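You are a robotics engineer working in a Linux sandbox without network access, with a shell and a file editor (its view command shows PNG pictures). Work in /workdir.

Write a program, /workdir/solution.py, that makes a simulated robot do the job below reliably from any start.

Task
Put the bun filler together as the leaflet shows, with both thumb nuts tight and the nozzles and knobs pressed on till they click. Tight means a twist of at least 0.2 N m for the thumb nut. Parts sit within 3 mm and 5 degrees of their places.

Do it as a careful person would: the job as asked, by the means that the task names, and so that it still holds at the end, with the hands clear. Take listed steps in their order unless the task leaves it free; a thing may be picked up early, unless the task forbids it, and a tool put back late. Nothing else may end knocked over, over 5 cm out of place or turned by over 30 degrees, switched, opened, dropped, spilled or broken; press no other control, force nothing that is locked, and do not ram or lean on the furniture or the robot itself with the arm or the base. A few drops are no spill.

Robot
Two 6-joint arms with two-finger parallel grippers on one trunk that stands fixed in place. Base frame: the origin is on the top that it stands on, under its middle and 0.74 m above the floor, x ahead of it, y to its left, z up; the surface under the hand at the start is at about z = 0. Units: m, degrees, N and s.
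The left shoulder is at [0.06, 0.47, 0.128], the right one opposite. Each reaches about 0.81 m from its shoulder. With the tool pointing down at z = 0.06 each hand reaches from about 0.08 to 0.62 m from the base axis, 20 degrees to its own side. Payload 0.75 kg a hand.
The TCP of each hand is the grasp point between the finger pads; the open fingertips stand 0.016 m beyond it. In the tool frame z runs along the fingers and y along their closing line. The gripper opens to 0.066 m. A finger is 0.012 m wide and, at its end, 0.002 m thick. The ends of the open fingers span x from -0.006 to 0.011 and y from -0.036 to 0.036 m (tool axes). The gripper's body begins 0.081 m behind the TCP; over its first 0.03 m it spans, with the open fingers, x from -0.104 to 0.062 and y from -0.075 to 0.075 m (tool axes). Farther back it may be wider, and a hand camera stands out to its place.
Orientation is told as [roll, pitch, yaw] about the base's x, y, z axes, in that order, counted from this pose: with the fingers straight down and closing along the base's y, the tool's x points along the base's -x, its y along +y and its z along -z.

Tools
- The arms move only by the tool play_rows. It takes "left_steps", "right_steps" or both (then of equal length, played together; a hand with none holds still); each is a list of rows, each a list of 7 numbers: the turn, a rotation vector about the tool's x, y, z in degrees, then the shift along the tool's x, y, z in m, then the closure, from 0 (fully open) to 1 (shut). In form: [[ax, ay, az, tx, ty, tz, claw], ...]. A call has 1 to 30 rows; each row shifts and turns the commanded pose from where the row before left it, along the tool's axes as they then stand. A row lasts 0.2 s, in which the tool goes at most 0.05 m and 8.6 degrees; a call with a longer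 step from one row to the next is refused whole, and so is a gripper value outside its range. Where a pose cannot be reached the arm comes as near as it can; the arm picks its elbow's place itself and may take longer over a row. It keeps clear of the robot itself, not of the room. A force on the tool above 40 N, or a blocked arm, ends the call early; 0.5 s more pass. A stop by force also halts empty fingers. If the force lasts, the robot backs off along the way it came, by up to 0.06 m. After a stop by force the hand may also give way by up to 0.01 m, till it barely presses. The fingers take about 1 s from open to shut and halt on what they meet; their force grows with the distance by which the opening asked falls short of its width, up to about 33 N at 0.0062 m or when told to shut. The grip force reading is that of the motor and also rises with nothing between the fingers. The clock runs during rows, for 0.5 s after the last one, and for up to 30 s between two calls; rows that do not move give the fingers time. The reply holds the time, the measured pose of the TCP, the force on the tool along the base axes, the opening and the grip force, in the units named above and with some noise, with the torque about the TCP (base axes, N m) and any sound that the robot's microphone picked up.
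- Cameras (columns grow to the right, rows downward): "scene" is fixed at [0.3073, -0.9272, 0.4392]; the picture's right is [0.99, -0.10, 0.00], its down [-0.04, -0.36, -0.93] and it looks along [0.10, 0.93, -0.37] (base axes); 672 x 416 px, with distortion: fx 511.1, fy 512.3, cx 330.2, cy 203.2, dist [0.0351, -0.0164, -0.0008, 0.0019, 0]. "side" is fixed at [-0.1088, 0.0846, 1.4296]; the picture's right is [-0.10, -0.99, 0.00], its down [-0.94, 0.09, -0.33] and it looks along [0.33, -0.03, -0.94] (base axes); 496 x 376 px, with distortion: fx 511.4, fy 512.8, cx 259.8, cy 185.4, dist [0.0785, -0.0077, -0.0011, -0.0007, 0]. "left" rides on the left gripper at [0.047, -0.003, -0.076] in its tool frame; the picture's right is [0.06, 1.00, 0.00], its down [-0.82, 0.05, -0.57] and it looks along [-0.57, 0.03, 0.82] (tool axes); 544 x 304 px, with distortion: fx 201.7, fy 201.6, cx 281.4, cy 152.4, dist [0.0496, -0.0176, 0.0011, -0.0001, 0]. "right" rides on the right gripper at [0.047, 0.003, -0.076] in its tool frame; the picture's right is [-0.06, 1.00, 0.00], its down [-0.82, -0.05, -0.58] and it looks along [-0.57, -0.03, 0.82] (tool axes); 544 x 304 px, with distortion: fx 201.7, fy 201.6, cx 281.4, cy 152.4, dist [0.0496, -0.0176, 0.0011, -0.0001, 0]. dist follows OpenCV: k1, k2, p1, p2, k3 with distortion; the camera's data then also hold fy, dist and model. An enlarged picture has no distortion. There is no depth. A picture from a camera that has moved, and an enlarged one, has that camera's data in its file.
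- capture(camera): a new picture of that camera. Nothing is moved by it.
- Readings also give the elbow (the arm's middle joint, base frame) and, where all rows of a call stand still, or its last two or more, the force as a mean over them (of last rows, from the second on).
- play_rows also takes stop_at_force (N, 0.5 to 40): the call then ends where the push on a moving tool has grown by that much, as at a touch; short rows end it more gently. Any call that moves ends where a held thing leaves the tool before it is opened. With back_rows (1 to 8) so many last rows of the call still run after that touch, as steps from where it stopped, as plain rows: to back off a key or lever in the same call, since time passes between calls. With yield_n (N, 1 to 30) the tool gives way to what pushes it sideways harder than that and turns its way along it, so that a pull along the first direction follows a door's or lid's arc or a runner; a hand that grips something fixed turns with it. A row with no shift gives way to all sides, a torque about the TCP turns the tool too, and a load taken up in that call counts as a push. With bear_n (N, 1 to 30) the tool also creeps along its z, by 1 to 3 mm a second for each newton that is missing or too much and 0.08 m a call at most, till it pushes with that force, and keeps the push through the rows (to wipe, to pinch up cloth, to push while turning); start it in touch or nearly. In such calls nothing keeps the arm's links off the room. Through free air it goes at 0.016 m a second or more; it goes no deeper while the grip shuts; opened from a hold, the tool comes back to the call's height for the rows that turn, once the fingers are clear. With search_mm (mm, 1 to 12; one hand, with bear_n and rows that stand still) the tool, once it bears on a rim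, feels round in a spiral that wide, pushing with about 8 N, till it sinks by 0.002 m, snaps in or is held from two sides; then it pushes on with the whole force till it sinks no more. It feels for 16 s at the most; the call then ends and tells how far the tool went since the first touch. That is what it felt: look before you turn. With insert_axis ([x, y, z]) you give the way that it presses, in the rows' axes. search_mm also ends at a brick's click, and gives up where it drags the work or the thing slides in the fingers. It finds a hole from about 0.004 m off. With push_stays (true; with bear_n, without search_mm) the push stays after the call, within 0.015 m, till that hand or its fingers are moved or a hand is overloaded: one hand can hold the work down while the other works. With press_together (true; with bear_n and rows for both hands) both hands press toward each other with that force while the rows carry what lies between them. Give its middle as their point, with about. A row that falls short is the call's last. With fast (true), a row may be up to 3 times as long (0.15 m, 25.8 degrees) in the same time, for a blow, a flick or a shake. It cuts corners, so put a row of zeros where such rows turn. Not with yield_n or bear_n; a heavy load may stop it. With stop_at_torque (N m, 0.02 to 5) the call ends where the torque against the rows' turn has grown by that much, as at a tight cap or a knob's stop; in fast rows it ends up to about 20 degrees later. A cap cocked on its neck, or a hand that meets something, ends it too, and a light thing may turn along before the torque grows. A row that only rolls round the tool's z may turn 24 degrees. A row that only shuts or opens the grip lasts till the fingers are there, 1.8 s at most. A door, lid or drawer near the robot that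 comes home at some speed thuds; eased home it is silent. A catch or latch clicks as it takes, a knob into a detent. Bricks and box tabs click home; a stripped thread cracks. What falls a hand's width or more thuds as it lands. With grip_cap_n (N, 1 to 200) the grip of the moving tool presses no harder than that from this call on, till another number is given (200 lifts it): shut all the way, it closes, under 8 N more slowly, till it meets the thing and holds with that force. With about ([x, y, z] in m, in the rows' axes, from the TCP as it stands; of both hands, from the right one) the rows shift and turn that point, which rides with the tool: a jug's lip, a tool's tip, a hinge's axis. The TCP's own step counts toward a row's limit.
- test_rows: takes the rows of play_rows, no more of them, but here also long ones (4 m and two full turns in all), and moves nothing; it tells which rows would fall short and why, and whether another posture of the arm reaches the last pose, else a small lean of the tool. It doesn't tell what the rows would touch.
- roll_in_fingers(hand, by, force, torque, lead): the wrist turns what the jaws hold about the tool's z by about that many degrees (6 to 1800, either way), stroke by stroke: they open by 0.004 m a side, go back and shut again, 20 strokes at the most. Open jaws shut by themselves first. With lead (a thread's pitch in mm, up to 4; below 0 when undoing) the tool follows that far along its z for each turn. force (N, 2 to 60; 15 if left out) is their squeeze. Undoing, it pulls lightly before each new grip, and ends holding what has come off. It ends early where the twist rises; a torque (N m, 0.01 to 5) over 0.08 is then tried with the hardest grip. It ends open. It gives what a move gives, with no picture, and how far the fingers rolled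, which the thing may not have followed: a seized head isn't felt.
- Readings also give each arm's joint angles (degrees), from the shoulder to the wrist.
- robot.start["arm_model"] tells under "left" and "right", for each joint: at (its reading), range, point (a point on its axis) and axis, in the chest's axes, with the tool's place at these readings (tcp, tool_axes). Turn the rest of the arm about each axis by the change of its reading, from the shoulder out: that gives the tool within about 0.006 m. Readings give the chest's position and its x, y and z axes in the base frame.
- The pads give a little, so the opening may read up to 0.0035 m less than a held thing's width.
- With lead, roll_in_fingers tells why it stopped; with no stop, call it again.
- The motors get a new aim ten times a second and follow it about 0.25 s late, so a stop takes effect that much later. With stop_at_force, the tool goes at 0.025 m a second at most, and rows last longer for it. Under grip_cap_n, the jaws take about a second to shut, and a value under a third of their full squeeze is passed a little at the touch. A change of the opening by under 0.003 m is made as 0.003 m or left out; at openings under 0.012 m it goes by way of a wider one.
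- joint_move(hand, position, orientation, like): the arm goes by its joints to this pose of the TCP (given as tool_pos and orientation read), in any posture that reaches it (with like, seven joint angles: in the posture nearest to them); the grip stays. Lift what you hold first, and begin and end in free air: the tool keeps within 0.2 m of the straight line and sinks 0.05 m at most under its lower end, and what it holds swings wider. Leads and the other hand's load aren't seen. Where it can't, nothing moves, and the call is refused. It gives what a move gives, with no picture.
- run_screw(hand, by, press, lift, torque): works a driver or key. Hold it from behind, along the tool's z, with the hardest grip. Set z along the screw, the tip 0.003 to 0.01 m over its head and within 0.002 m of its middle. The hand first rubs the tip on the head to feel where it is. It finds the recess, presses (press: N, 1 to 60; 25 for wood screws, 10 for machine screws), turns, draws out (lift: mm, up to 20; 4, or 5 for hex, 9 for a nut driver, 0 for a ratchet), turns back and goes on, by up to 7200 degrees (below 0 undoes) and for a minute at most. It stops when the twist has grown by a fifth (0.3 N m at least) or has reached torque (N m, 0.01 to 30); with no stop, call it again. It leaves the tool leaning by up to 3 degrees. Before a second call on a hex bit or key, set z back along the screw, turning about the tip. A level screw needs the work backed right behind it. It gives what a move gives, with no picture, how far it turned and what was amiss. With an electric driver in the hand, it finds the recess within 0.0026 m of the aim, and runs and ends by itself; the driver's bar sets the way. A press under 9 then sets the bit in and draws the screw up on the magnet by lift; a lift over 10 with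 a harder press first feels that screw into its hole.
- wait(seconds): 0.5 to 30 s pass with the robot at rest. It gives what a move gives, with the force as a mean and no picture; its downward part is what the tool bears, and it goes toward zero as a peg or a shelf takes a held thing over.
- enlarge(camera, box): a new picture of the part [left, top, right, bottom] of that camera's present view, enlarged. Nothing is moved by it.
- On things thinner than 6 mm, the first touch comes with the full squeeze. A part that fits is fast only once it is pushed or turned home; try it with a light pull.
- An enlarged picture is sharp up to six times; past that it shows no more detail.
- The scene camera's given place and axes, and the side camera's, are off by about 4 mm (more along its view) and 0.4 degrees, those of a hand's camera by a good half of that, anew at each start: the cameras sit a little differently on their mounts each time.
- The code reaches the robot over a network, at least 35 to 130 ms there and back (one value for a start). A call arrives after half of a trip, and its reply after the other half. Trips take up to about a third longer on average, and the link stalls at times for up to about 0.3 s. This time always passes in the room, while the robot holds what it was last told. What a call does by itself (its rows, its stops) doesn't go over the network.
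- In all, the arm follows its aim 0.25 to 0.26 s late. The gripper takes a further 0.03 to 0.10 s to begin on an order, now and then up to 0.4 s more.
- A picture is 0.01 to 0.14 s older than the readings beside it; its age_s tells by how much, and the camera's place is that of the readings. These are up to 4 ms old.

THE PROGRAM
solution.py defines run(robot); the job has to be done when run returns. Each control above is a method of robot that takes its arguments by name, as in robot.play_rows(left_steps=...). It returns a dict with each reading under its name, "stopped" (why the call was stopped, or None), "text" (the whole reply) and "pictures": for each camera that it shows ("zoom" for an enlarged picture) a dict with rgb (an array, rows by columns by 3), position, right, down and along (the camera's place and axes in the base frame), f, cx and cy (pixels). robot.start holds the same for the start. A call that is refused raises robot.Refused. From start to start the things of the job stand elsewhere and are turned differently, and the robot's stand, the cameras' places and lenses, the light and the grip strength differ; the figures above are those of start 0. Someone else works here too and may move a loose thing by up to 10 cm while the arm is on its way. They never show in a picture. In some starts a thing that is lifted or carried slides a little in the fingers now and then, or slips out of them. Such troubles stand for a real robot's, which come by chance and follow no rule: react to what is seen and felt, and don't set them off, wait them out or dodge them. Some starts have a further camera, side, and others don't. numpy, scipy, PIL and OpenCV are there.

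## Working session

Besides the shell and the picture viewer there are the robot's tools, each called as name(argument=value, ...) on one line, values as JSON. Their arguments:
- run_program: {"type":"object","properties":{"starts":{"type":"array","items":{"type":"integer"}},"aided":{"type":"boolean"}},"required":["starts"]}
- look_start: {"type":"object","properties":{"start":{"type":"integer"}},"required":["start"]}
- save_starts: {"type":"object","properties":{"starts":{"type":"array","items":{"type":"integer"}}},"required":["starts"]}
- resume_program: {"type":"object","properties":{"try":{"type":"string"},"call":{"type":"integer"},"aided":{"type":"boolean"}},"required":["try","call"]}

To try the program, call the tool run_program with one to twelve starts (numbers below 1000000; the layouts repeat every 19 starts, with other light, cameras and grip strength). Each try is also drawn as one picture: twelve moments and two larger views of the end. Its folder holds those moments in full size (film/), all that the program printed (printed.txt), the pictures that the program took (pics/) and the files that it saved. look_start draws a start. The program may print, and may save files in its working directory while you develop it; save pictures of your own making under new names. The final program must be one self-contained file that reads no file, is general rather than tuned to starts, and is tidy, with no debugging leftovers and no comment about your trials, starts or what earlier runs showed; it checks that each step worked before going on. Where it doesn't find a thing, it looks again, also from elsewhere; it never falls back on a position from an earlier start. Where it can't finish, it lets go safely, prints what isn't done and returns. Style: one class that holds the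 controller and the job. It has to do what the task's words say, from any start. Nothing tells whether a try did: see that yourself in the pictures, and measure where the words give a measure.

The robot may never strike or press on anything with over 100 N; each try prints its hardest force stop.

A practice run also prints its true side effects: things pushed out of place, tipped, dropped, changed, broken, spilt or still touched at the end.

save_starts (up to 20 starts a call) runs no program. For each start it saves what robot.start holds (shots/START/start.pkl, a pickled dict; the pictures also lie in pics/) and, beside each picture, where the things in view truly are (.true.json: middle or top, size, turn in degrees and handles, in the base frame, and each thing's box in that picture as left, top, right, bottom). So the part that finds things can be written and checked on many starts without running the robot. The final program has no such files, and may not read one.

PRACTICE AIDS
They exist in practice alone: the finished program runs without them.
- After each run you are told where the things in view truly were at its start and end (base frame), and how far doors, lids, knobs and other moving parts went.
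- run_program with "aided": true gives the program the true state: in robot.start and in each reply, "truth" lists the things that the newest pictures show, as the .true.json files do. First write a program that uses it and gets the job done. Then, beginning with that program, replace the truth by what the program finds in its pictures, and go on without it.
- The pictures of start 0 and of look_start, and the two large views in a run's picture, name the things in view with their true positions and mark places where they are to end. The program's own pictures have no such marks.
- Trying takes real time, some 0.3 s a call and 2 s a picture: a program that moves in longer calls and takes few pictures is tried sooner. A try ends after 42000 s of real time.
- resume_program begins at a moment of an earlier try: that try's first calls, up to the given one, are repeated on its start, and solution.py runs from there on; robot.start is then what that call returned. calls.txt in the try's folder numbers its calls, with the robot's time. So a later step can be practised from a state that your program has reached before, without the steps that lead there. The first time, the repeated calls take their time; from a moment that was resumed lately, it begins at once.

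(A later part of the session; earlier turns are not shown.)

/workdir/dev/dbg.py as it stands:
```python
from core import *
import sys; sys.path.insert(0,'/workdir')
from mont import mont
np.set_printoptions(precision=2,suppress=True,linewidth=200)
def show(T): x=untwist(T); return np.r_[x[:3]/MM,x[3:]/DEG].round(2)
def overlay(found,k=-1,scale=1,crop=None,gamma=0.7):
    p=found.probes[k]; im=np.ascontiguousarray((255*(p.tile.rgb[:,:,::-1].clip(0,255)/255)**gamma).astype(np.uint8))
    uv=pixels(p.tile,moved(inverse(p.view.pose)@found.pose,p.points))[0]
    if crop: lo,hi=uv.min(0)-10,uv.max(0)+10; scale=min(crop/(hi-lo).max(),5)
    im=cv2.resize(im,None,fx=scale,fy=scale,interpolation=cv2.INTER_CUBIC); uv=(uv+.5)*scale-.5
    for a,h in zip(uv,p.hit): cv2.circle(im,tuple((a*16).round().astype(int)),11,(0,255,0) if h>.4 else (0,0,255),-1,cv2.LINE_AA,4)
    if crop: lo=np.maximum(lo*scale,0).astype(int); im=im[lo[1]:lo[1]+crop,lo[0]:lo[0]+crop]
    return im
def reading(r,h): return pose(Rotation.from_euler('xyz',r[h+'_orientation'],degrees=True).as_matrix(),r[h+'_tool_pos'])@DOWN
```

```bash
cd /workdir && cat src/d_motion.py src/e_looking.py src/f_searching.py
```

```text
# ---------------------------------------------------------------- the controller and the job

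class BunFillerAssembler:

    def __init__(self, robot):
        self.robot = robot
        self.reply = robot.start
        self.arms = {}
        for hand in HANDS:
            q = joints_for(hand, self.read_pose(hand))
            self.arms[hand] = Record(command=tool_at(hand, q - 0.7 * joint_lag(hand, q, 0)), claw=0.0,
                                     mount=inverse(self.read_pose(hand)) @ camera_pose(robot.start["pictures"][hand]),
                                     offset=np.zeros(6), direction=np.zeros(6), droop=np.zeros(6),
                                     drift=np.zeros(2), held=None, hold=None)
        self.base = self.leaflet = None
        self.things = []
        self.clutter = np.zeros((0, 3))

    # ------------------------------------------------------------ readings

    def read_pose(self, hand):
        axes = Rotation.from_euler("xyz", self.reply[hand + "_orientation"], degrees=True).as_matrix()
        return pose(axes, self.reply[hand + "_tool_pos"]) @ DOWN

    def joints(self, hand):
        return joints_for(hand, self.read_pose(hand)) + self.arms[hand].offset

    def tool(self, hand):
        return tool_at(hand, self.joints(hand))

    def opening(self, hand):
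        return self.reply[hand + "_gripper_width"]

    def held_pose(self, hand):
        return self.tool(hand) @ self.arms[hand].hold

    def tip(self, hand):
        """The point of the tool that leads: the foot of what it holds, else the grip."""
        arm = self.arms[hand]
        return (arm.hold if arm.held else GRIP)[:3, 3]

    # ------------------------------------------------------------ moving

    def play(self, hand, commands, rest=1, **options):
        """Sends the tool through these commanded poses.  True if nothing stopped it."""
        arm, rows = self.arms[hand], []
        for target in commands:
            step = untwist(inverse(arm.command) @ target)
            for pieces in range(int(max(length(step[:3]) / 0.048, length(step[3:]) / (8.4 * DEG))) + 1, 0, -1):
                step = untwist(inverse(arm.command) @ target) / pieces
                turn, way = (step[3:] / DEG).round(2), step[:3].round(4)
                rows.append([*turn, *way, arm.claw])
                arm.command = arm.command @ twist(np.r_[way, turn * DEG])
        rows = np.array(rows + [[0] * 6 + [arm.claw]] * rest, float).tolist()
        for first in range(0, len(rows), 30):
            self.reply = self.robot.play_rows(**{hand + "_steps": rows[first:first + 30]}, **options)
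            if self.reply["stopped"]:
                arm.command, arm.direction = self.read_pose(hand), np.zeros(6)
                return False
        return True

    def follow(self, hand, postures, push=0, **options):
        """Goes through true joint angles, leading each joint by what friction holds back.

        With a push (N), the joints are also led by what they give when the tool bears down so hard.
        """
        arm, before, commands = self.arms[hand], self.joints(hand), []
        for q, force in zip(postures, np.broadcast_to(push, len(postures))):
            arm.direction = np.clip(arm.direction + (q - before) / (0.1 * DEG), -1, 1)
            give = joint_give(hand, q, self.tip(hand))
            if force:
                arm.direction = np.where(np.abs(give) > 0.03 * DEG, np.sign(give), arm.direction)
            commands.append(q - arm.offset - arm.droop - joint_lag(hand, q, arm.direction) + force * give)
            before = q
        return self.play(hand, shift(*-arm.drift, 0) @ tool_at(hand, commands), **options)

    def drive(self, hand, path, speed=1.0, free=True, **options):
        """Follows a path of joint angles smoothly; in free air it learns from where it ends."""
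        arm = self.arms[hand]
        path = np.vstack([self.joints(hand), path])
        tools = tool_at(hand, path)
        steps = untwist(inverse(tools[:-1]) @ tools[1:])
        cost = np.maximum(length(steps[:, :3]) / 0.04, length(steps[:, 3:]) / (7.5 * DEG)) / speed
        clock = np.r_[0, np.cumsum(cost + 1e-9)]
        count = int(clock[-1] + 1.2 * min(np.sqrt(clock[-1]), 2) + 0.8) or 1
        pace = np.minimum(np.minimum(np.arange(count) + 1, (count - np.arange(count)) * 0.6), 2)
        times = np.cumsum(pace) / pace.sum() * clock[-1]
        if not self.follow(hand, np.transpose([np.interp(times, clock, joint) for joint in path.T]), **options):
            return False
        if free:
            miss = (self.tool(hand) - tools[-1])[:3] @ np.r_[self.tip(hand), 1]
            lever = max(length((tools[-1, :3, 3] - SHOULDER[hand])[:2]), 0.35)
            arm.drift = np.clip(arm.drift + 0.5 * miss[:2].clip(-4 * MM, 4 * MM), -8 * MM, 8 * MM)
            arm.droop[1] = np.clip(arm.droop[1] - 0.6 * miss[Z].clip(-6 * MM, 6 * MM) / lever, -1 * DEG, 1.2 * DEG)
        return True

    @staticmethod
    def line(hand, start, end):
        """Joint angles along the straight way between two tool poses."""
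        step = untwist(inverse(start) @ end)
        count = int(max(length(step[:3]) / 0.008, length(step[3:]) / (4 * DEG))) + 1
        return joints_for(hand, start @ twist(np.outer(np.arange(1, count + 1) / count, step)))

    def glide(self, hand, target, speed=0.4, **options):
        return self.drive(hand, self.line(hand, self.tool(hand), target), speed, **options)

    def settle(self, hand, target, within, tries=5):
        """Glides to a pose and trims it until the tip is within so many mm, across and up."""
        for _ in range(tries):
            if not self.glide(hand, target):
                return False
            miss = (self.tool(hand) - target)[:3] @ np.r_[self.tip(hand), 1] / MM
            if length(miss[:2]) < within[0] and abs(miss[Z]) < within[1]:
                return True
        return False

    def set_opening(self, hand, opening, rest=1):
        self.arms[hand].claw = float(np.clip(1 - opening / FULL_OPENING, 0, 1))
        return self.play(hand, [], rest)

    # ------------------------------------------------------------ keeping clear

    def pose_of(self, thing):
        return self.base @ thing.pose if thing.state == "seated" else thing.pose

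    def bodies(self, without=()):
        """Everything known to stand on the table, as (shapes, pose)."""
        found = [(thing.kind.shapes, self.pose_of(thing)) for thing in self.things
                 if thing.state != "held" and not any(thing is other for other in without)]
        found += [(STANDS, np.eye(4))]
        found += [(BASE, self.base)] if self.base is not None else []
        return found + ([(LEAFLET_ROOM, self.leaflet)] if self.leaflet is not None else [])

    def gaps(self, cloud, without=(), far=0.04):
        """How far each point is from all that stands on the table, up to far."""
        gap = np.full(cloud.shape[:-1], far)
        low, high = cloud.reshape(-1, 3).min(0) - far, cloud.reshape(-1, 3).max(0) + far
        for shapes, T in self.bodies(without):
            for shape in shapes:
                corners = moved(T, shape.box)
                if (corners.min(0) < high).all() and (corners.max(0) > low).all():
                    near = ((cloud > corners.min(0) - far) & (cloud < corners.max(0) + far)).all(-1)
                    gap[near] = np.minimum(gap[near], shape.distance(moved(inverse(T), cloud[near])))
        if len(self.clutter):
            near = cloud[..., Z] < CLUTTER_HEIGHT + far
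            aside = cKDTree(self.clutter[:, :2]).query(cloud[near][:, :2], distance_upper_bound=far)[0]
            gap[near] = np.minimum(gap[near], np.maximum(aside, cloud[near][:, Z] - CLUTTER_HEIGHT))
        return gap

    def clearance(self, hand, q, points, without=()):
        """For each posture, the least gap between the room and the forearm or the tool's points."""
        elbow, wrist, tool = arm_frames(hand, q)
        share = np.linspace(0, 0.6, 5)[:, None]
        forearm = wrist[:, None, :3, 3] * (1 - share) + elbow[:, None, :3, 3] * share
        cloud = moved(tool, points)
        return np.min([self.gaps(cloud, without).min(1), cloud[:, points[:, Z] < -0.04, Z].min(1),
                       self.gaps(forearm, without, 0.08).min(1) - 0.04], 0)

    def carried_points(self, hand):
        arm = self.arms[hand]
        points = hand_points(self.opening(hand))
        return np.vstack([points, moved(arm.hold, arm.held.kind.skin[::3])]) if arm.held else points

    def raised(self, hand, T, height):
        """Postures that take the tool straight up to height, drawn in where the arm is too short."""
        up = shift(0, 0, np.linspace(0, max(height - T[Z, 3], 0), 8)[1:]) @ T
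        wrist = up[:, :3, 3] - up[:, :3, Z] * HAND_LENGTH - SHOULDER[hand]
        reach = max(length(T[:3, 3] - T[:3, Z] * HAND_LENGTH - SHOULDER[hand]), 0.58)
        excess = length(wrist[:, :2]) - np.sqrt(np.maximum(reach ** 2 - wrist[:, Z] ** 2, 0))
        up[:, :2, 3] -= unit(wrist[:, :2]) * np.maximum(excess, 0)[:, None]
        return np.clip(joints_for(hand, up), JOINT_LOW - 4 * DEG, JOINT_HIGH + 4 * DEG)

    def travel(self, hand, goal, without=()):
        """Takes the tool to a pose by the shortest of several ways that is clear."""
        other = HANDS[hand == "left"]
        if length(self.tool(other)[:2, 3] - self.home(other)[:2, 3]) > 0.05:
            self.move_clear(other, self.home(other))
        return self.move_clear(hand, goal, without)

    def move_clear(self, hand, goal, without=()):
        start, points = self.tool(hand), self.carried_points(hand)
        first, last = self.joints(hand), joints_for(hand, goal)
        ways = [[first, last]]
        for via in ([], [joints_for(hand, self.home(hand))]):
            for height in (0.14, 0.2, 0.26, 0.32)[2 * len(via):]:
                ways.append([first, *self.raised(hand, start, height), *via,
                             *self.raised(hand, goal, height)[::-1], last])
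        best = None
        for way in map(np.array, ways):
            run = np.r_[0, np.cumsum((np.abs(np.diff(way, axis=0)) * (0.6, 0.6, 0.4, 0.2, 0.2, 0.1)).max(1) + 1e-9)]
            at = np.linspace(0, run[-1], int(run[-1] / 0.012) + 2)
            path = np.transpose([np.interp(at, run, joint) for joint in way.T])
            gap = self.clearance(hand, path, points, without)
            low = moved(tool_at(hand, path), points)[..., Z].min(1)
            short = 0
            for have, want in ((gap, 0.025), (low, 0.04)):
                need = np.minimum(0.6 * have[0] + 0.12 * at, 0.6 * have[-1] + 0.12 * at[::-1]).clip(max=want)
                short = max(short, (need - have)[1:].max())
            if best is None or short < best[0] - MM:
                best = short, path
            if short <= 0:
                break
        return self.drive(hand, best[1][1:], 0.8 if self.arms[hand].held else 1.0)

    @staticmethod
    def home(hand):
        side = np.sign(SHOULDER[hand][Y])
        return shift(0.29, 0.38 * side, 0.27) @ spin(Z, -20 * DEG * side) @ DOWN

    # ------------------------------------------------------------ looking

    def enlarge(self, camera, box):
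        return self.robot.enlarge(camera=camera, box=[int(round(edge)) for edge in box])["pictures"]["zoom"]

    def look(self, camera, focus=None, wide=True):
        """A view with a tile of the whole picture and one that just holds the focus points."""
        lens = self.robot.start["pictures"][camera]
        size = np.array(lens["rgb"].shape[1::-1])
        boxes = [(0, 0, *size)] if wide else []
        if focus is not None:
            seen = moved(inverse(self.camera(camera)), focus)
            uv = seen[:, :2] / np.maximum(seen[:, 2:], 0.02) * lens["f"] + (lens["cx"], lens["cy"])
            half = np.clip((uv.max(0) - uv.min(0)) / 2 + 14, (60, 40), size / 2)
            middle = np.clip((uv.max(0) + uv.min(0)) / 2, half, size - half)
            boxes.append((*(middle - half), *(middle + half)))
        tiles = [tile_of(self.enlarge(camera, box), white_of(lens)) for box in boxes]
        fingers = [([FINGER], self.tool(hand) @ T) for hand in HANDS for T in finger_poses(self.opening(hand))]
        return Record(camera=camera, pose=self.camera(camera), tiles=tiles, bodies=fingers)

    def camera(self, camera):
        if camera in HANDS:
            return self.tool(camera) @ self.arms[camera].mount
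        return camera_pose(self.robot.start["pictures"][camera])

    def viewpoints(self, hand, point, distance, tilts=(-20, 0, 15, 30), margin=0.035):
        """Clear postures from which the hand's camera sees the point, just past the fingertips."""
        tilt, turn = (a.ravel() * DEG for a in np.meshgrid(tilts, np.arange(0, 360, 15)))
        sight = self.arms[hand].mount[:3, 3] + distance * np.array([-0.27, 0, 0.96])
        q = joints_for(hand, shift(*point) @ spin(Z, turn) @ spin(Y, -tilt) @ DOWN @ shift(*-sight))
        q = q[joint_room(q) > 4 * DEG]
        q = q[self.clearance(hand, q, hand_points(FULL_OPENING)) > margin]
        return q[tool_at(hand, q)[:, Z, 3] > 0.125]

    # ------------------------------------------------------------ calibrating

    def measure_mount(self, hand):
        """Places the hand's camera by where it sees the open fingertips."""
        arm, tool = self.arms[hand], self.tool(hand)
        view = self.look(hand, moved(tool, OPEN_FINGERTIPS[0].edges(None)[0]))
        view.bodies = []
        found = seek(view, OPEN_FINGERTIPS, tool, doubt(4, 0.2))
        if found.quality > 0.7:
            arm.mount = inverse(found.pose) @ view.pose
        return found.quality > 0.7

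    def find_standing(self, views, shapes, stance, corners, turns):
        """The place on the table that most of the views agree on for a big body, or None."""
        votes = []
        for view in views:
            fits = []
            for _, T in sweep(view, shapes, spin(Z, turns) @ stance, grid(*corners, 0.01), 4)[:4]:
                eye = doubt(5, 3 if view.camera in HANDS else 0.4, inverse(T) @ view.pose)
                fits.append(seek(view, shapes, T, eye + doubt((8, 8, 0.1), (0.05, 0.05, 3), inverse(stance))))
            found = max(fits, key=lambda f: f.quality * np.sqrt(f.extent))
            votes.append((found.quality * np.sqrt(found.extent), found.pose @ inverse(stance), found.quality))

        def support(T):
            gaps = [untwist(inverse(T) @ other) for _, other, _ in votes]
            return sum(vote[0] for vote, gap in zip(votes, gaps) if length(gap[:2]) < 0.05 and abs(gap[5]) < 0.2)

        _, T, quality = max(votes, key=lambda vote: support(vote[1]))
        return shift(*T[:2, 3], 0) @ spin(Z, heading(T)) if quality > 0.25 else None

    def calibrate(self):
        """Finds each arm's joint offsets and camera mount, and the base, from views of the base."""
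        spread = np.r_[np.tile(np.r_[np.array([1, 0.7, 0.7, 2.5, 2, 2.5]) * DEG, [0.5 * MM] * 3, [0.3 * DEG] * 3], 2),
                       12 * MM, 12 * MM, 3 * DEG]
        state, covariance, sightings = np.zeros(27), np.diag(spread ** 2), []
        base, mounts = self.base, {hand: self.arms[hand].mount for hand in HANDS}

        def unpack(x, hand):
            own = x[..., 12 * HANDS.index(hand):][..., :12]
            return (own[..., :6], GRIP @ twist(own[..., 6:]) @ inverse(GRIP) @ mounts[hand],
                    base @ shift(x[..., 24], x[..., 25], 0) @ spin(Z, x[..., 26]))

        def misfit(hand, q, seen):
            offset, mount, where = unpack(np.vstack([state, state + 1e-6 * np.eye(27)]), hand)
            miss = untwist(inverse(tool_at(hand, q + offset) @ mount @ seen) @ where)
            return miss[0], (miss[1:] - miss[0]).T / 1e-6

        for hand in HANDS:
            visited = []
            for number in range(12):
                q = self.calibration_posture(hand, number, visited)
                if q is None:
                    continue
                visited.append(q)
                self.travel(hand, tool_at(hand, q))
                view = self.look(hand, moved(self.base, BASE_FEATURES))
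                q = joints_for(hand, self.read_pose(hand))
                rates = misfit(hand, q, inverse(view.pose) @ self.base)[1]
                expected = rates @ covariance @ rates.T + doubt(2, 0.5)
                found = seek(view, BASE, self.base, expected, [b for b in self.bodies() if b[0] is not BASE])
                if found.quality < 0.25 or found.extent < 300:
                    continue
                seen = inverse(view.pose) @ found.pose
                noise = 2 * np.linalg.inv(found.information + np.eye(6)) + doubt(0.4, 0.1, inverse(seen))
                sightings.append((hand, q, seen, np.linalg.inv(noise)))
                for _ in range(5):
                    information, pull = np.diag(spread ** -2), -state / spread ** 2
                    for *sighting, weight in sightings:
                        miss, rates = misfit(*sighting)
                        weight = weight / (1 + (miss @ weight @ miss / 15 if len(sightings) > 2 else 0))
                        information, pull = information + rates.T @ weight @ rates, pull - rates.T @ weight @ miss
                    covariance = np.linalg.inv(information)
                    state = state + covariance @ pull
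                for name, arm in self.arms.items():
                    arm.offset, arm.mount, self.base = unpack(state, name)
                if sum(sighting[0] == hand for sighting in sightings) >= 9:
                    break

    def calibration_posture(self, hand, number, visited):
        """A posture that sees the base and is as unlike those visited as can be."""
        aims = moved(self.base, np.array([(0.06, 0, 0.04), (0, 0, 0.05)]))
        distances = ((0.32, 0.28), (0.26, 0.3), (0.17, 0.21, 0.25))[min(number // 2, 2)]
        q = np.vstack([self.viewpoints(hand, aim, distance) for aim in aims for distance in distances])
        if not len(q):
            return None
        weight = np.array([3, 2, 1.5, 1.5, 1.5, 0.6])
        travel = length((q - self.joints(hand)) * weight)
        novelty = np.min([length((q - other) * weight) for other in visited], 0) if visited else 0
        return q[np.argmax(novelty - 0.3 * travel)]

    def get_bearings(self):
        fixed = [camera for camera in ("scene", "side") if camera in self.robot.start["pictures"]]
        for hand in HANDS:
            self.set_opening(hand, FULL_OPENING)
            self.measure_mount(hand)
        views = [self.look(hand) for hand in HANDS]
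        for hand in HANDS:
            self.move_clear(hand, self.home(hand))
        middle = np.array([(x, y, z) for x in (0.2, 0.75) for y in (-0.35, 0.4) for z in (0, 0.2)])
        views = [self.look(camera, middle, wide=False) for camera in fixed] + views
        self.base = self.find_standing(views, BASE, np.eye(4), ((0.26, -0.22), (0.54, 0.26)),
                                       np.arange(0, 360, 6) * DEG)
        self.leaflet = self.find_standing(views, LEAFLET_BOARD, LEAFLET_LEAN, ((0.42, -0.3), (0.7, 0.3)),
                                          np.arange(-30, 31, 3) * DEG)
        self.calibrate()

    # ------------------------------------------------------------ searching

    def missing(self):
        """The kinds of which fewer parts are accounted for than the leaflet needs."""
        return [kind for kind in KINDS.values()
                if sum(thing.kind is kind for thing in self.things) < sum(step.kind is kind for step in STEPS)]

    def resting_spots(self, step):
        """Points on the table and on the filler's deck."""
        spots = grid(*TABLE, step)
        on_deck = BASE[0].distance(moved(inverse(self.base), spots + (0, 0, 0.02))) < 0
        spots[on_deck, Z] = DECK * MM
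        return spots

    def overlooked(self, hand, tool, points, bodies):
        """Which points the hand's camera sees well, from this tool pose."""
        camera = tool @ self.arms[hand].mount
        seen, rays = moved(inverse(camera), points), points - camera[:3, 3]
        good = (length(rays) < 0.55) & (-rays[:, Z] > 0.55 * length(rays))
        good &= (np.abs(seen[:, :2]) < seen[:, 2:] * (1.15, 0.62)).all(1)
        fingers = [([FINGER], tool @ T) for T in finger_poses(FULL_OPENING)]
        good[good] = in_sight(camera[:3, 3], points[good], fingers + bodies)
        return good

    def search(self, near=None, looks=24):
        """Looks over the table, first around near, until no part is missing and no more than that."""
        cells = self.resting_spots(0.025) + (0, 0, 0.01)
        cells = cells[self.gaps(cells) > 5 * MM]
        wish = np.ones(len(cells)) if near is None else 0.03 + np.exp(-(length(cells - near) / 0.13) ** 2)
        crowd = cKDTree(cells).query_ball_point(cells, 0.09)
        for _ in range(looks):
            if not self.missing():
                return
            aim = np.argmax([wish[others].sum() * wish[own] for own, others in enumerate(crowd)])
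            big = [body for body in self.bodies(self.things)]
            options = [(hand, q, self.overlooked(hand, tool_at(hand, q), cells, big)) for hand in HANDS
                       for q in self.viewpoints(hand, cells[aim], 0.33, (-20, 0, 25))[::2]]
            wish[crowd[aim]] *= 0.7
            if not options:
                continue
            hand, q, seen = max(options, key=lambda o: o[2] @ wish / (6 + np.abs(o[1] - self.joints(o[0])).max()))
            wish[seen] *= 0.2
            self.set_opening(hand, FULL_OPENING)
            self.travel(hand, tool_at(hand, q))
            self.spot(self.look(hand))

    def spot(self, view):
        """Takes a closer look at everything in a wide view that may be a missing part."""
        spots = self.resting_spots(0.004)
        rays = spots - view.pose[:3, 3]
        spots = spots[(length(rays) < 0.62) & (-rays[:, Z] > 0.45 * length(rays))]
        colours = {kind.colour for kind in self.missing()}
        options = [guess for kind in KINDS.values() if kind.colour in colours
                   for guess in guesses(view, kind, spots, view.bodies + self.bodies()) if guess.score > 0.3]
        for guess in options:
            guess.middle = (guess.pose @ lift(guess.kind.height / 2))[:3, 3]
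        options.sort(key=lambda guess: -guess.score)
        while options and options[0].score > 0.42 and self.missing():
            rivals = [guess for guess in options if length(guess.middle - options[0].middle) < 0.03]
            options = [guess for guess in options if length(guess.middle - options[0].middle) >= 0.03]
            if self.identify(view.camera, {(guess.kind.name, guess.stance): guess for guess in rivals[::-1]}.values()):
                hidden = self.bodies()[:len(self.things)]
                options = [guess for guess in options if in_sight(view.pose[:3, 3], guess.middle[None], hidden)[0]]

    def identify(self, camera, rivals):
        """Notes the part that an enlarged picture shows best, if it shows any of the rivals well."""
        rivals = sorted(rivals, key=lambda guess: -guess.score)[:6]
        view = self.look(camera, np.vstack([moved(guess.pose, guess.kind.shapes[0].box) for guess in rivals]), False)
        best = None
        for guess in rivals:
            found = self.examine(view, guess.kind, guess.pose, 4, self.bodies())
            found.kind, found.merit = guess.kind, found.quality * found.extent ** 0.15
            if found.quality > 0.45 and (best is None or found.merit > best.merit):
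                best = found
        if best is None or not any(best.kind is kind for kind in self.missing()):
            return False
        self.things.append(Record(kind=best.kind, pose=at_rest(best.kind, best.pose), state="loose"))
        return True

    @staticmethod
    def examine(view, kind, T, millimetres, bodies):
        """Fits a resting part; the quality counts its colour as well as its outline."""
        found = seek(view, kind.shapes, T, table_doubt(kind, T, millimetres), bodies)
        found.quality *= min(colour_share(view, kind, found.pose, bodies) / 0.7, 1)
        return found
```

```bash
cd /workdir && cat src/g_planning.py src/h_handling.py src/build.sh dev/harness.py
```

```text
    # ------------------------------------------------------------ choosing grasps
    #
    # A site is a pose of the part, with the heights that it is lifted through there.  A hold is a
    # hand and the angle between that hand and the part's axis; it stays the same during a move.

    @staticmethod
    def site(kind, place, heights=(0, 0.025), care=1.0, swing=0):
        turns = np.arange(0, 360, 15 if kind.turned else 180) * DEG
        tools = place @ spin(Z, turns)[:, None] @ kind.holds
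        tilt = np.arctan2(-tools[..., Z, X], -tools[..., Z, Z]) / DEG
        usable = (tilt > -45) & (tilt < 55) & (np.abs(tools[..., Z, Y]) < 0.1)
        around = pose(place=place[:3, 3])
        ways = lift(np.array(heights))[:, None] @ around @ spin(Z, np.unique([-swing, 0, swing])) @ inverse(around)
        ways = ways.reshape(-1, 4, 4)
        costs = np.full((2, *usable.shape), np.inf)
        for cost, hand in zip(costs, HANDS):
            q = joints_for(hand, ways[:, None] @ tools[usable])
            strain = (np.maximum(60 - q[..., 2].min(0) / DEG, 0) / 18) ** 2 + (np.abs(q[..., 5]).max(0) / 2.4) ** 4
            strain += np.maximum(8 - joint_room(q).min(0) / DEG, 0) ** 2 / 25
            strain += care * (np.where(tilt[usable] < 0, 1.5, 1) * (tilt[usable] - 3) / 22) ** 2
            cost[usable] = np.where(joint_room(q).min(0) > 1 * DEG, 1 + strain, np.inf)
        return Record(place=place, tools=tools, ways=ways, costs=costs, checked={})

    def best_grasp(self, thing, site, hold):
        """The cost and the tool pose of the best way to have that hold at that site."""
        side, lean = divmod(hold, len(thing.kind.holds))
        costs, hand = site.costs[side, :, lean], HANDS[side]
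        points = hand_points(min(thing.kind.width + 0.012, FULL_OPENING))
        best = np.inf, None
        for turn in np.argsort(costs):
            if costs[turn] >= best[0]:
                break
            tools = site.ways @ site.tools[turn, lean]
            gap = self.clearance(hand, joints_for(hand, tools), points, [thing]).min()
            if gap > 1.5 * MM and moved(tools[0], points)[:, Z].min() > 0.8 * MM:
                cost = costs[turn] + (max(0.014 - gap, 0) / 0.007) ** 2
                best = min(best, (cost, site.tools[turn, lean]), key=lambda option: option[0])
        return best

    def free_places(self, thing, stance, count=14):
        """Poses, well spread over the table, where the thing could be put down with room around it."""
        kind = thing.kind
        turns = np.arange(0, 360 if kind.turned else 180, 30) if stance[Z, Z] ** 2 < 0.9 or not kind.turned else [0]
        spots = grid((0.13, -0.4), (0.5, 0.41), 0.025)
        places = pose(place=spots)[:, None] @ spin(Z, np.array(turns) * DEG) @ stance
        outline = kind.skin[::len(kind.skin) // 40]
        room = self.gaps(moved(places, outline), [thing], 0.06).min(-1)
        merit = np.minimum(room.max(1), 0.05) - 0.1 * length(spots - (0.26, 0, 0))
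        found = []
        for _ in range(count):
            best = merit.argmax()
            found += list(places[best, room[best] > max(0.016, min(room[best].max() - 0.01, 0.035))])
            merit[length(spots - spots[best]) < 0.07] = -np.inf
        return found

    def seat_site(self, step):
        heights = np.linspace(0, step.over + 0.022, 4)
        return self.site(step.kind, self.base @ step.seat, heights, 1.5 if step.finish == "set" else 3,
                         20 * DEG * (step.finish == "screw"))

    def plan(self, thing, step):
        """The first move on the cheapest way to the seat, straight or by way of the table."""
        kind = thing.kind
        sites = [self.site(kind, thing.pose, (0, 0.025, 0.05)), self.seat_site(step)]
        best = self.cheapest_way(thing, sites)
        if best is None or best.cost > 6.5:
            nearness = kind.stances[:, Z, Z] - thing.pose[Z, Z]
            sites += [self.site(kind, place) for stance in kind.stances[nearness > -0.1]
                      for place in self.free_places(thing, stance)]
            best = self.cheapest_way(thing, sites)
        return best

    def cheapest_way(self, thing, sites):
        count = len(sites)
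        costs = np.array([site.costs.min(1).ravel() for site in sites])
        while True:
            for number, site in enumerate(sites):
                for hold, (cost, _) in site.checked.items():
                    costs[number, hold] = cost
            graph = np.zeros((count + costs.shape[1],) * 2)
            graph[:count, count:] = np.where(np.isfinite(costs), costs, 0)
            total, after = dijkstra(graph, directed=False, indices=1, return_predecessors=True)
            if not np.isfinite(total[0]):
                return None
            way = [0]
            while way[-1] != 1:
                way.append(after[way[-1]])
            links = [(sites[min(pair)], max(pair) - count) for pair in zip(way, way[1:])]
            if all(hold in site.checked for site, hold in links):
                (source, hold), (target, _) = links[:2]
                return Record(thing=thing, cost=total[0], hand=HANDS[hold // len(thing.kind.holds)],
                              take=source.checked[hold][1], put=target.checked[hold][1],
                              place=None if target is sites[1] else target.place)
            for site, hold in links:
                if hold not in site.checked:
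                    site.checked[hold] = self.best_grasp(thing, site, hold)

    # ------------------------------------------------------------ measuring parts

    def locate(self, hand, thing, millimetres):
        """Looks at a thing on the table and corrects its pose.  False if it is not there."""
        kind = thing.kind
        corners = moved(thing.pose, kind.shapes[0].box)
        view = self.look(hand, np.vstack([corners + millimetres * MM, corners - millimetres * MM]), wide=False)
        spread = table_doubt(kind, thing.pose, millimetres)
        found = seek(view, kind.shapes, thing.pose, spread, self.bodies([thing]))
        if found.quality < 0.35:
            return False
        thing.pose = at_rest(kind, found.pose)
        return True

    def measure_hold(self, hand, view):
        """Corrects where the held part sits in the fingers."""
        arm = self.arms[hand]
        kind, pads = arm.held.kind, inverse(arm.hold) @ GRIP
        found = fit(view, kind.shapes, self.held_pose(hand), doubt((1.2, 0.5, 1.2), (0.7, 2, 0.7), pads))
        slid = seek(view, kind.shapes, self.held_pose(hand), doubt((3, 0.5, 4), (1, 7, 1), pads))
        found = slid if slid.quality > found.quality + 0.06 else found
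        if found.quality > 0.3:
            arm.hold = inverse(self.tool(hand)) @ found.pose
        return found.quality > 0.3

    def seated(self):
        return [thing for thing in self.things if thing.state == "seated"]

    def measure_seat(self, hand, step, view):
        """Where the step's seat is, from the filler as it stands and from the parts that lead there."""
        arm, seated = self.arms[hand], self.seated()
        filler = BASE + [placed(thing.kind.shapes[0], thing.pose) for thing in seated]
        others = [(thing.kind.shapes, thing.pose) for thing in self.things if thing.state == "loose"]
        held = [(arm.held.kind.shapes, self.held_pose(hand))] if arm.held else []
        found = seek(view, filler, self.base, doubt(2, 0.4, step.seat), others + held)
        if found.quality < 0.2:
            return None
        seat, tops = pose(self.base[:3, :3], (found.pose @ step.seat)[:3, 3]), []
        seat = seat @ spin(Z, heading(inverse(self.base) @ found.pose))
        for mate in seated:
            if mate.kind.name == step.mate and length((mate.pose - step.seat)[:2, 3]) < 0.03:
                expected = found.pose @ mate.pose
                bodies = [(thing.kind.shapes, found.pose @ thing.pose) for thing in seated if thing is not mate]
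                seen = fit(view, mate.kind.shapes, expected, doubt((0.7, 0.7, 0.2), 0.5), bodies + held)
                tops.append((inverse(seat) @ seen.pose @ lift(mate.kind.height))[:2, 3])
        if tops:
            turn = np.arctan((tops[1] - tops[0])[Y] / (tops[1] - tops[0])[X]) if len(tops) == 2 else 0
            seat = seat @ shift(*np.mean(tops, 0), 0) @ spin(Z, turn)
        return seat

    def line_up(self, hand, step):
        """Measures the held part and its seat in one picture; gives the seat."""
        kind = step.kind
        corners = kind.shapes[0].box * (1.2, 1.2, 1)
        mouth = self.base @ step.seat @ lift(step.gates[-1])
        view = self.look(hand, np.vstack([moved(self.held_pose(hand), corners), moved(mouth, corners * (1, 1, 0))]))
        self.check_hold(hand)
        self.measure_hold(hand, view)
        seat = self.measure_seat(hand, step, view)
        if seat is None:
            raise RuntimeError("the filler's base is not where it was")
        return seat

    # ------------------------------------------------------------ handling parts

    def check_hold(self, hand):
        arm = self.arms[hand]
        if abs(self.opening(hand) + 1.3 * MM - arm.held.kind.width) > 3.5 * MM:
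            name, arm.held.state, arm.held = arm.held.kind.name, "lost", None
            raise RuntimeError(f"the {name} is not between the fingers")

    def pick(self, move):
        hand, thing, kind = move.hand, move.thing, move.thing.kind
        arm, grasp, expected = self.arms[hand], inverse(thing.pose) @ move.take, thing.pose
        top = moved(thing.pose, kind.skin)[:, Z].max() - (move.take @ GRIP)[Z, 3]
        self.set_opening(hand, kind.width + 0.013)
        self.travel(hand, lift(top + 0.04) @ move.take)
        if not self.locate(hand, thing, 6):
            thing.state = "lost"
            raise RuntimeError(f"the {kind.name} is not where it was")
        self.settle(hand, lift(top + 0.009) @ thing.pose @ grasp, (2, 3), 3)
        self.locate(hand, thing, 1.5)
        self.settle(hand, thing.pose @ grasp, (1.8, 1.3))
        self.set_opening(hand, 0, 2)
        hold = inverse(self.tool(hand)) @ thing.pose
        arm.hold = shift(0, -(hold @ lift(kind.grip))[Y, 3], 0) @ hold
        arm.held, thing.state = thing, "held"
        self.glide(hand, lift(0.025) @ self.tool(hand))
        self.check_hold(hand)
        self.measure_hold(hand, self.look(hand, moved(self.held_pose(hand), kind.shapes[0].box), wide=False))

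    def holding_at(self, hand, place, like):
        """The tool pose that has the held part at place, turned as nearly as may be like that pose."""
        arm = self.arms[hand]
        turn = heading(inverse(place) @ like @ arm.hold)
        if not arm.held.kind.turned:
            turn = np.round(turn / np.pi) * np.pi
        return place @ spin(Z, turn) @ inverse(arm.hold)

    def height(self, hand, place):
        return self.held_pose(hand)[Z, 3] - place[Z, 3]

    def release(self, hand, state, place):
        """Opens the fingers and lifts them clear of the part."""
        arm = self.arms[hand]
        thing, top = arm.held, moved(self.held_pose(hand), arm.held.kind.skin)[:, Z].max()
        self.set_opening(hand, thing.kind.width + 0.011, 2)
        thing.state, thing.pose, arm.held = state, place, None
        self.glide(hand, lift(top + 0.02 - (self.tool(hand) @ GRIP)[Z, 3]) @ self.tool(hand))

    def put_down(self, move):
        hand = move.hand
        self.travel(hand, lift(0.02) @ self.holding_at(hand, move.place, move.put))
        self.check_hold(hand)
        self.measure_hold(hand, self.look(hand, moved(self.held_pose(hand), move.thing.kind.shapes[0].box), False))
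        self.glide(hand, lift(-2.5 * MM) @ self.holding_at(hand, move.place, move.put), 0.2, free=False)
        self.release(hand, "loose", at_rest(move.thing.kind, self.held_pose(hand)))

    def stir(self, hand, target, radius):
        """Rubs the held part round a small circle while it bears lightly on what stops it."""
        angle = np.arange(1, 13) * np.pi / 3
        radii = radius * np.minimum(np.arange(12)[::-1] / 3, 1)
        circle = shift(radii * np.cos(angle), radii * np.sin(angle), 0) @ target
        self.follow(hand, joints_for(hand, circle), push=1)

    def sink(self, hand, seat, like, level):
        """Lowers the held part to a height over its seat.  False if something holds it up."""
        home = self.holding_at(hand, seat, like)
        while self.height(hand, seat) > max(level, 0) + 2.5 * MM:
            before = self.height(hand, seat)
            goal = max(before - 0.014, level)
            self.glide(hand, lift(goal) @ home, 0.25, free=False)
            if self.height(hand, seat) > max(goal, 0) + 2.5 * MM:
                before = self.height(hand, seat)
                self.stir(hand, lift(max(before - 5 * MM, level)) @ home, 1.5 * MM)
                if self.height(hand, seat) > max(before - 1.5 * MM, max(level, 0) + 2.5 * MM):
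                    return False
        return True

    def insert(self, move, step):
        """Brings the held part over its seat and works it through every gate on the way down."""
        hand, random = move.hand, np.random.default_rng(0)
        self.travel(hand, lift(step.gates[0] + 0.022) @ self.holding_at(hand, self.base @ step.seat, move.put))
        seat = self.line_up(hand, step)
        for gate in step.gates:
            for attempt in range(24):
                aim = shift(*random.normal(size=2) * min(attempt // 3, 3) * 0.4 * MM, 0) @ seat
                self.settle(hand, lift(gate + 4 * MM) @ self.holding_at(hand, aim, move.put), (1.3, 2.5), 3)
                if self.sink(hand, aim, move.put, gate - 6 * MM):
                    break
                self.glide(hand, lift(gate + 0.014) @ self.holding_at(hand, seat, move.put), free=False)
                if attempt % 2:
                    seat = self.line_up(hand, step)
            else:
                raise RuntimeError(f"the {step.kind.name} does not go in")
        return seat
#!/bin/bash
cd /workdir/src; cat [a-y]_*.py > ../dev/core.py
"""Practice harness: logging, overlays, checkpoints."""
import sys,os,pickle,time,copy,traceback
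import core
from dbg import *
class Tap:
    def __init__(s,robot): s._r=robot; s.n=0; s.start=robot.start; s.Refused=robot.Refused; s.t=robot.start.get('time_s',0); s.f=open('log.txt','a',buffering=1); s.texts=open('texts.txt','a',buffering=1)
    def __getattr__(s,k):
        fn=getattr(s._r,k)
        def call(**a):
            r=fn(**a); s.n+=1; s.t=r.get('time_s',s.t)
            if k!='enlarge':
                s.texts.write(f'--- {s.n} {k} {({x:(y if not x.endswith("steps") else len(y)) for x,y in a.items()})}\n{r["text"]}\n')
                if r['stopped']: s.log('STOP',r['stopped'])
            return r
        return call
    def log(s,*a): s.f.write(f'[{s.n} {s.t:.0f}s] '+' '.join(f'{x:.2f}' if isinstance(x,float) else str(x) for x in a)+'\n')
class P(pickle.Pickler):
    def persistent_id(s,o):
        if isinstance(o,Record) and getattr(o,'name',None) in KINDS and KINDS[o.name] is o: return o.name
class U(pickle.Unpickler):
    def persistent_load(s,n): return KINDS[n]
def dump(o,f): P(open(f,'wb')).dump(o)
def load(f): return U(open(f,'rb')).load()
def checkpoint(job,name):
    st={k:v for k,v in vars(job).items() if k not in('robot',) and not callable(v)}
    dump(dict(st=st,n=job.robot.n,pics=job.robot.start['pictures'],t=job.robot.t),f'ck_{name}.pkl'); job.robot.log('checkpoint',name)
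def restore(cls,tap,path,back=0):
    d=load(path); job=cls.__new__(cls); vars(job).update(d['st']); job.robot=tap; job.reply=d['st'].get('reply',tap.start); tap.start=dict(tap.start,pictures=d['pics']); tap.n=d['n']-back; return job
def snap(job,name,im):
    os.makedirs('dbg',exist_ok=True); cv2.imwrite(f'dbg/{job.robot.n:04d}_{name}.jpg',im,[cv2.IMWRITE_JPEG_QUALITY,88])
def slim(view):
    return Record(camera=view.camera,pose=view.pose,fingers=[T for _,T in view.bodies],pics=[t.pic for t in view.tiles])
def fat(v):
    return Record(camera=v.camera,pose=v.pose,bodies=[([FINGER],T) for T in v.fingers],tiles=[_tile_of(dict(p,rgb=cv2.imread(p['rgb'])[:,:,::-1]) if isinstance(p['rgb'],str) else p) for p in v.pics])
_tile=core.tile_of
def _tile_of(p,w=None):
    w=p['white'] if w is None else w; t=_tile(p,w); t.pic=dict(p,white=w); return t
core.tile_of=_tile_of
import functools,inspect
class Traced(BunFillerAssembler):
    """Logs what the job does."""
    snaps=True
    def log(s,*a): s.robot.log(*a)
    def trace(s):
        s.__dict__.setdefault('moves',[]); f0=core.__dict__.setdefault('_fit0',core.fit); s0=core.__dict__.setdefault('_seek0',core.seek); depth=[0]
        def note(f,guess,tag):
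            who=inspect.stack(0)[2].function
            if who in('find_standing','calibrate','measure_mount') or who not in SNAP: return
            s.log('  ',who,tag,f'q{f.quality:.2f} e{f.extent:.0f}',show(inverse(guess)@f.pose).round(1))
            if s.snaps and f.probes: snap(s,who+'_'+tag,overlay(f))
        def fit(view,shapes,guess,*a,**k):
            f=f0(view,shapes,guess,*a,**k)
            if not depth[0]: note(f,guess,'fit')
            return f
        def seek(view,shapes,guess,*a,**k):
            depth[0]+=1
            try: f=s0(view,shapes,guess,*a,**k)
            finally: depth[0]-=1
            note(f,guess,'seek'); return f
        core.fit,core.seek=fit,seek
    def drive(s,hand,path,speed=1.0,free=True,**o):
        a=s.arms[hand]; r=dict(h=hand,q0=s.joints(hand),goal=np.array(path[-1]),d0=a.direction.copy(),drift=a.drift.copy(),droop=a.droop[1],free=free,t0=s.robot.t,tip=s.tip(hand),held=a.held.kind.name if a.held else None,off=a.offset.copy())
        ok=super().drive(hand,path,speed,free,**o)
        r.update(q=s.joints(hand),d=a.direction.copy(),cmd=a.command.copy(),t=s.robot.t,ok=ok); s.moves.append(r); return ok
    def play(s,hand,*a,**k):
        ok=super().play(hand,*a,**k)
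        x=[l for l in s.reply['text'].split('\n') if l and not l.startswith(('left','right','chest','time'))]
        if x: s.log('TEXT',x)
        return ok
    def where(s,hand,seat): return show(inverse(seat)@s.held_pose(hand))[:3].round(1),'F',s.reply[hand+'_force']
    def settle(s,hand,target,*a,**k):
        n=s.robot.n; ok=super().settle(hand,target,*a,**k); s.log('   settle',ok,s.robot.n-n,((s.tool(hand)-target)[:3]@np.r_[s.tip(hand),1]/MM).round(1)); return ok
    def sink(s,hand,seat,like,level,*a,**k):
        s._seat=seat; ok=super().sink(hand,seat,like,level,*a,**k); s.log('  sink',level/MM,ok,*s.where(hand,seat)); return ok
    def stir(s,hand,*a,**k):
        s.log('   stir from',*s.where(hand,s._seat)); return super().stir(hand,*a,**k)
    def plan(s,thing,step):
        m=super().plan(thing,step); tl=lambda T:int(round(np.arctan2(-T[2,0],-T[2,2])/DEG))
        s.log('PLAN',thing.kind.name,(thing.pose[:3,3]/MM).round(),None if m is None else f'{m.hand} {tl(m.take)}/{tl(m.put)} cost {m.cost:.1f} to {"seat" if m.place is None else (m.place[:3,3]/MM).round()}'); return m
    def measure_hold(s,hand,view):
        ok=super().measure_hold(hand,view); a=s.arms[hand]
        s.log('   hold',ok,(a.hold@lift(a.held.kind.grip))[:3,3].round(4)/MM,'axis',(np.arcsin(a.hold[:2,2])/DEG).round(1),'w',s.opening(hand)/MM); return ok
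SNAP=('locate','measure_hold','measure_seat')
```

```bash
cd /workdir && cat dev/exp3.py dev/exp4.py solution.py dev/dbg.py; ls runs | tail -5; ls runs/027_start0 runs/027_start0/dbg
```

```text
from exp2 import *
class Exp3(Exp):
    def resync(s):
        for h in HANDS:
            s.reply=s.robot.wait(seconds=0.5)
            s.reply=s.robot.joint_move(hand=h,position=list(np.array(s.reply[h+'_tool_pos'])+(0,0,.002)),orientation=s.reply[h+'_orientation'])
            a=s.arms[h]; a.command=s.read_pose(h); a.direction=np.zeros(6)
    def seed2(s):
        for a in (('knob',.227,-.260),('knob',.381,-.404),('thumb nut',.098,-.231),('nozzle',.251,-.138,-92,1)): s.add(*a)
    def bear(s,hand,target,force):
        q=joints_for(hand,target); ramp=np.linspace(0,force,int(force/5)+2)[1:]
        s.follow(hand,[q]*len(ramp),push=ramp,rest=2)
        s.log('   bear',force,((s.tool(hand)-target)[:3]@np.r_[s.tip(hand),1]/MM).round(1),show(inverse(target)@s.tool(hand))[3:].round(1),s.reply[hand+'_force'],s.opening(hand)/MM)
    def ease(s,hand,target): s.follow(hand,[joints_for(hand,target)]*2,push=.5)
    def fetch(s,step):
        while True:
            m=min((m for t in s.things if t.kind is step.kind and t.state=='loose' for m in [s.plan(t,step)] if m),key=lambda m:m.cost)
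            try: s.pick(m)
            except RuntimeError as e:
                s.log('SETBACK',e); m.thing.state='loose'; s.set_opening(m.hand,.06); s.glide(m.hand,lift(.04)@s.tool(m.hand)); s.locate(m.hand,m.thing,12); continue
            if m.place is None: return m
            s.put_down(m)
    def pic(s,hand,T,kind,name='done'):
        snap(s,name,s.look(hand,moved(T,kind.shapes[0].box*1.5),False).tiles[0].pic['rgb'][:,:,::-1])
    def scene(s,T,r=.05,name='scene'):
        snap(s,name,s.look('scene',T[:3,3]+np.array([(-r,0,-r/2),(r,0,r)]),False).tiles[0].pic['rgb'][:,:,::-1])
    def do(s,i,forces=(6,)):
        step=STEPS[i]; s.log('STEP',i,step.kind.name); m=s.fetch(step); seat=s.insert(m,step); hand=m.hand
        if step.finish=='set':
            s.sink(hand,seat,m.put,-3*MM); home=s.holding_at(hand,seat,m.put)
            for f in forces: s.bear(hand,home,f)
            s.ease(hand,home)
            s.release(hand,'seated',step.seat); s.pic(hand,seat,step.kind)
        return m,seat
    def press_top(s,step,top,forces):
        site=s.seat_site(step); k=step.kind; t=[t for t in s.seated() if t.pose is step.seat or np.allclose(t.pose,step.seat)][0]
        c,hand,T=min(((c,HANDS[side],T) for side in (0,1) for c,T in [s.best_grasp(t,site,side*len(k.holds)+17)]),key=lambda o:o[0])
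        s.set_opening(hand,0); T=lift(top+3.9*MM-k.grip)@T; s.travel(hand,lift(.03)@T)
        v=s.look(hand,moved(s.base@step.seat,k.shapes[0].box*2)); seat=s.measure_seat(hand,step,v); T=seat@inverse(s.base@step.seat)@T
        s.settle(hand,lift(.008)@T,(1.3,2.5),3); s.glide(hand,T,free=False)
        for f in forces: s.bear(hand,T,f)
        s.scene(seat); s.ease(hand,T); s.glide(hand,lift(.03)@T)
    def screw(s,hand,step,seat,like,probe=False):
        arm=s.arms[hand]; thing=arm.held; rel=inverse(seat)@s.holding_at(hand,seat,like)
        at=lambda z,a: seat@lift(z)@spin(Z,a)@rel
        angles=np.arange(-80,81,4)*DEG; q=joints_for(hand,at(0,angles))
        good=(s.clearance(hand,q,hand_points(.036))>3*MM)&(joint_room(q)>2*DEG)&(np.abs(q[:,5]-q[20,5])<2)|(np.abs(angles)<17*DEG)
        low,high=angles[20-np.argmin(np.r_[good[20::-1],0])+1],angles[20+np.argmin(np.r_[good[20:],0])-1]
        s.log('strokes',low/DEG,high/DEG)
        def st(tag): s.log(tag,*s.where(hand,seat),'yaw',round(heading(inverse(seat)@s.tool(hand)@inverse(rel))/DEG,1),'T',s.reply[hand+'_torque'][2],s.opening(hand)/MM)
        z=min(s.height(hand,seat),9*MM); a=0; total=0
        for k in range(70):
            path=np.linspace(a,low,int((a-low)/(8*DEG))+2)[1:]; zs=np.maximum(z-(a-path)*1.5*MM/2/np.pi,0)
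            ok=s.follow(hand,joints_for(hand,at(zs,path)),push=2 if k<3 else 0,stop_at_torque=0.3); total+=a-low; z=zs[-1]
            if k%4==0 or not ok: st(f'turn {k} {total/DEG:.0f}')
            if not ok: break
            s.set_opening(hand,.036); s.drive(hand,joints_for(hand,at(z,np.linspace(low,high,30)))); a=high; s.set_opening(hand,0)
        s.scene(seat)
        if probe:
            a=heading(inverse(seat)@s.tool(hand)@inverse(rel))
            for k in range(1,14):
                s.follow(hand,joints_for(hand,at(0,a-k*1.5*DEG))[None],rest=2); st(f'  more {k*1.5}')
        s.release(hand,'seated',step.seat); s.pic(hand,seat,step.kind)
from harness import *
class Survey(Traced):
    def spot(s,view):
        s.views.append(dict(view=slim(view),known=list(s.things),close=[])); t=time.process_time(); n=len(s.things); super().spot(view)
        s.log('SPOT',view.camera,(view.pose[:3,3]/MM).round(),f'{time.process_time()-t:.0f}s',len(s.views[-1]['close']),'looks',[x.kind.name for x in s.things[n:]])
        snap(s,'wide',view.tiles[0].pic['rgb'][:,:,::-1])
    def identify(s,camera,rivals):
        s._ex=[]; rivals=list(rivals); ok=super().identify(camera,rivals)
        s.views[-1]['close'].append(dict(view=slim(s._ex[0][0]),rivals=rivals,ok=ok,res=[(k.name,T,f.quality,f.extent,f.pose) for v,k,T,f in s._ex]))
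        v,k,T,f=max(s._ex,key=lambda e:e[3].quality)
        if f.probes:
            im=overlay(f); cv2.putText(im,f'{ok} {k.name} {T[2,2]:.1f} q{f.quality:.2f} s{max(g.score for g in rivals):.2f}',(5,25),0,.8,(0,255,255),2); snap(s,'id',im)
        return ok
    def examine(s,view,kind,T,*a):
        f=super().examine(view,kind,T,*a); s.__dict__.setdefault('_ex',[]).append((view,kind,T,f)); return f
import sys; sys.path.insert(0,'/workdir/dev')
from exp4 import *
def run(robot):
    tap=Tap(robot); s=Survey(tap); s.trace(); s.views=[]
    try:
        s.get_bearings(); s.log('base',show(s.base),show(s.leaflet)); s.search(looks=10); s.log('missing',[k.name for k in s.missing()])
    except Exception: tap.log(traceback.format_exc())
    s._ex=None; checkpoint(s,'survey')
from core import *
import sys; sys.path.insert(0,'/workdir')
from mont import mont
np.set_printoptions(precision=2,suppress=True,linewidth=200)
def show(T): x=untwist(T); return np.r_[x[:3]/MM,x[3:]/DEG].round(2)
def overlay(found,k=-1,scale=1,crop=None,gamma=0.7):
    p=found.probes[k]; im=np.ascontiguousarray((255*(p.tile.rgb[:,:,::-1].clip(0,255)/255)**gamma).astype(np.uint8))
    uv=pixels(p.tile,moved(inverse(p.view.pose)@found.pose,p.points))[0]
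    if crop: lo,hi=uv.min(0)-10,uv.max(0)+10; scale=min(crop/(hi-lo).max(),5)
    im=cv2.resize(im,None,fx=scale,fy=scale,interpolation=cv2.INTER_CUBIC); uv=(uv+.5)*scale-.5
    for a,h in zip(uv,p.hit): cv2.circle(im,tuple((a*16).round().astype(int)),11,(0,255,0) if h>.4 else (0,0,255),-1,cv2.LINE_AA,4)
    if crop: lo=np.maximum(lo*scale,0).astype(int); im=im[lo[1]:lo[1]+crop,lo[0]:lo[0]+crop]
    return im
def reading(r,h): return pose(Rotation.from_euler('xyz',r[h+'_orientation'],degrees=True).as_matrix(),r[h+'_tool_pos'])@DOWN
023_start0
024_start0
025_start0
026_start0
027_start0
runs/027_start0:
calls.txt
ck_survey.pkl
film
film.png
log.txt
pics
printed.txt
solution.py
texts.txtls: cannot access 'runs/027_start0/dbg': No such file or directory
```

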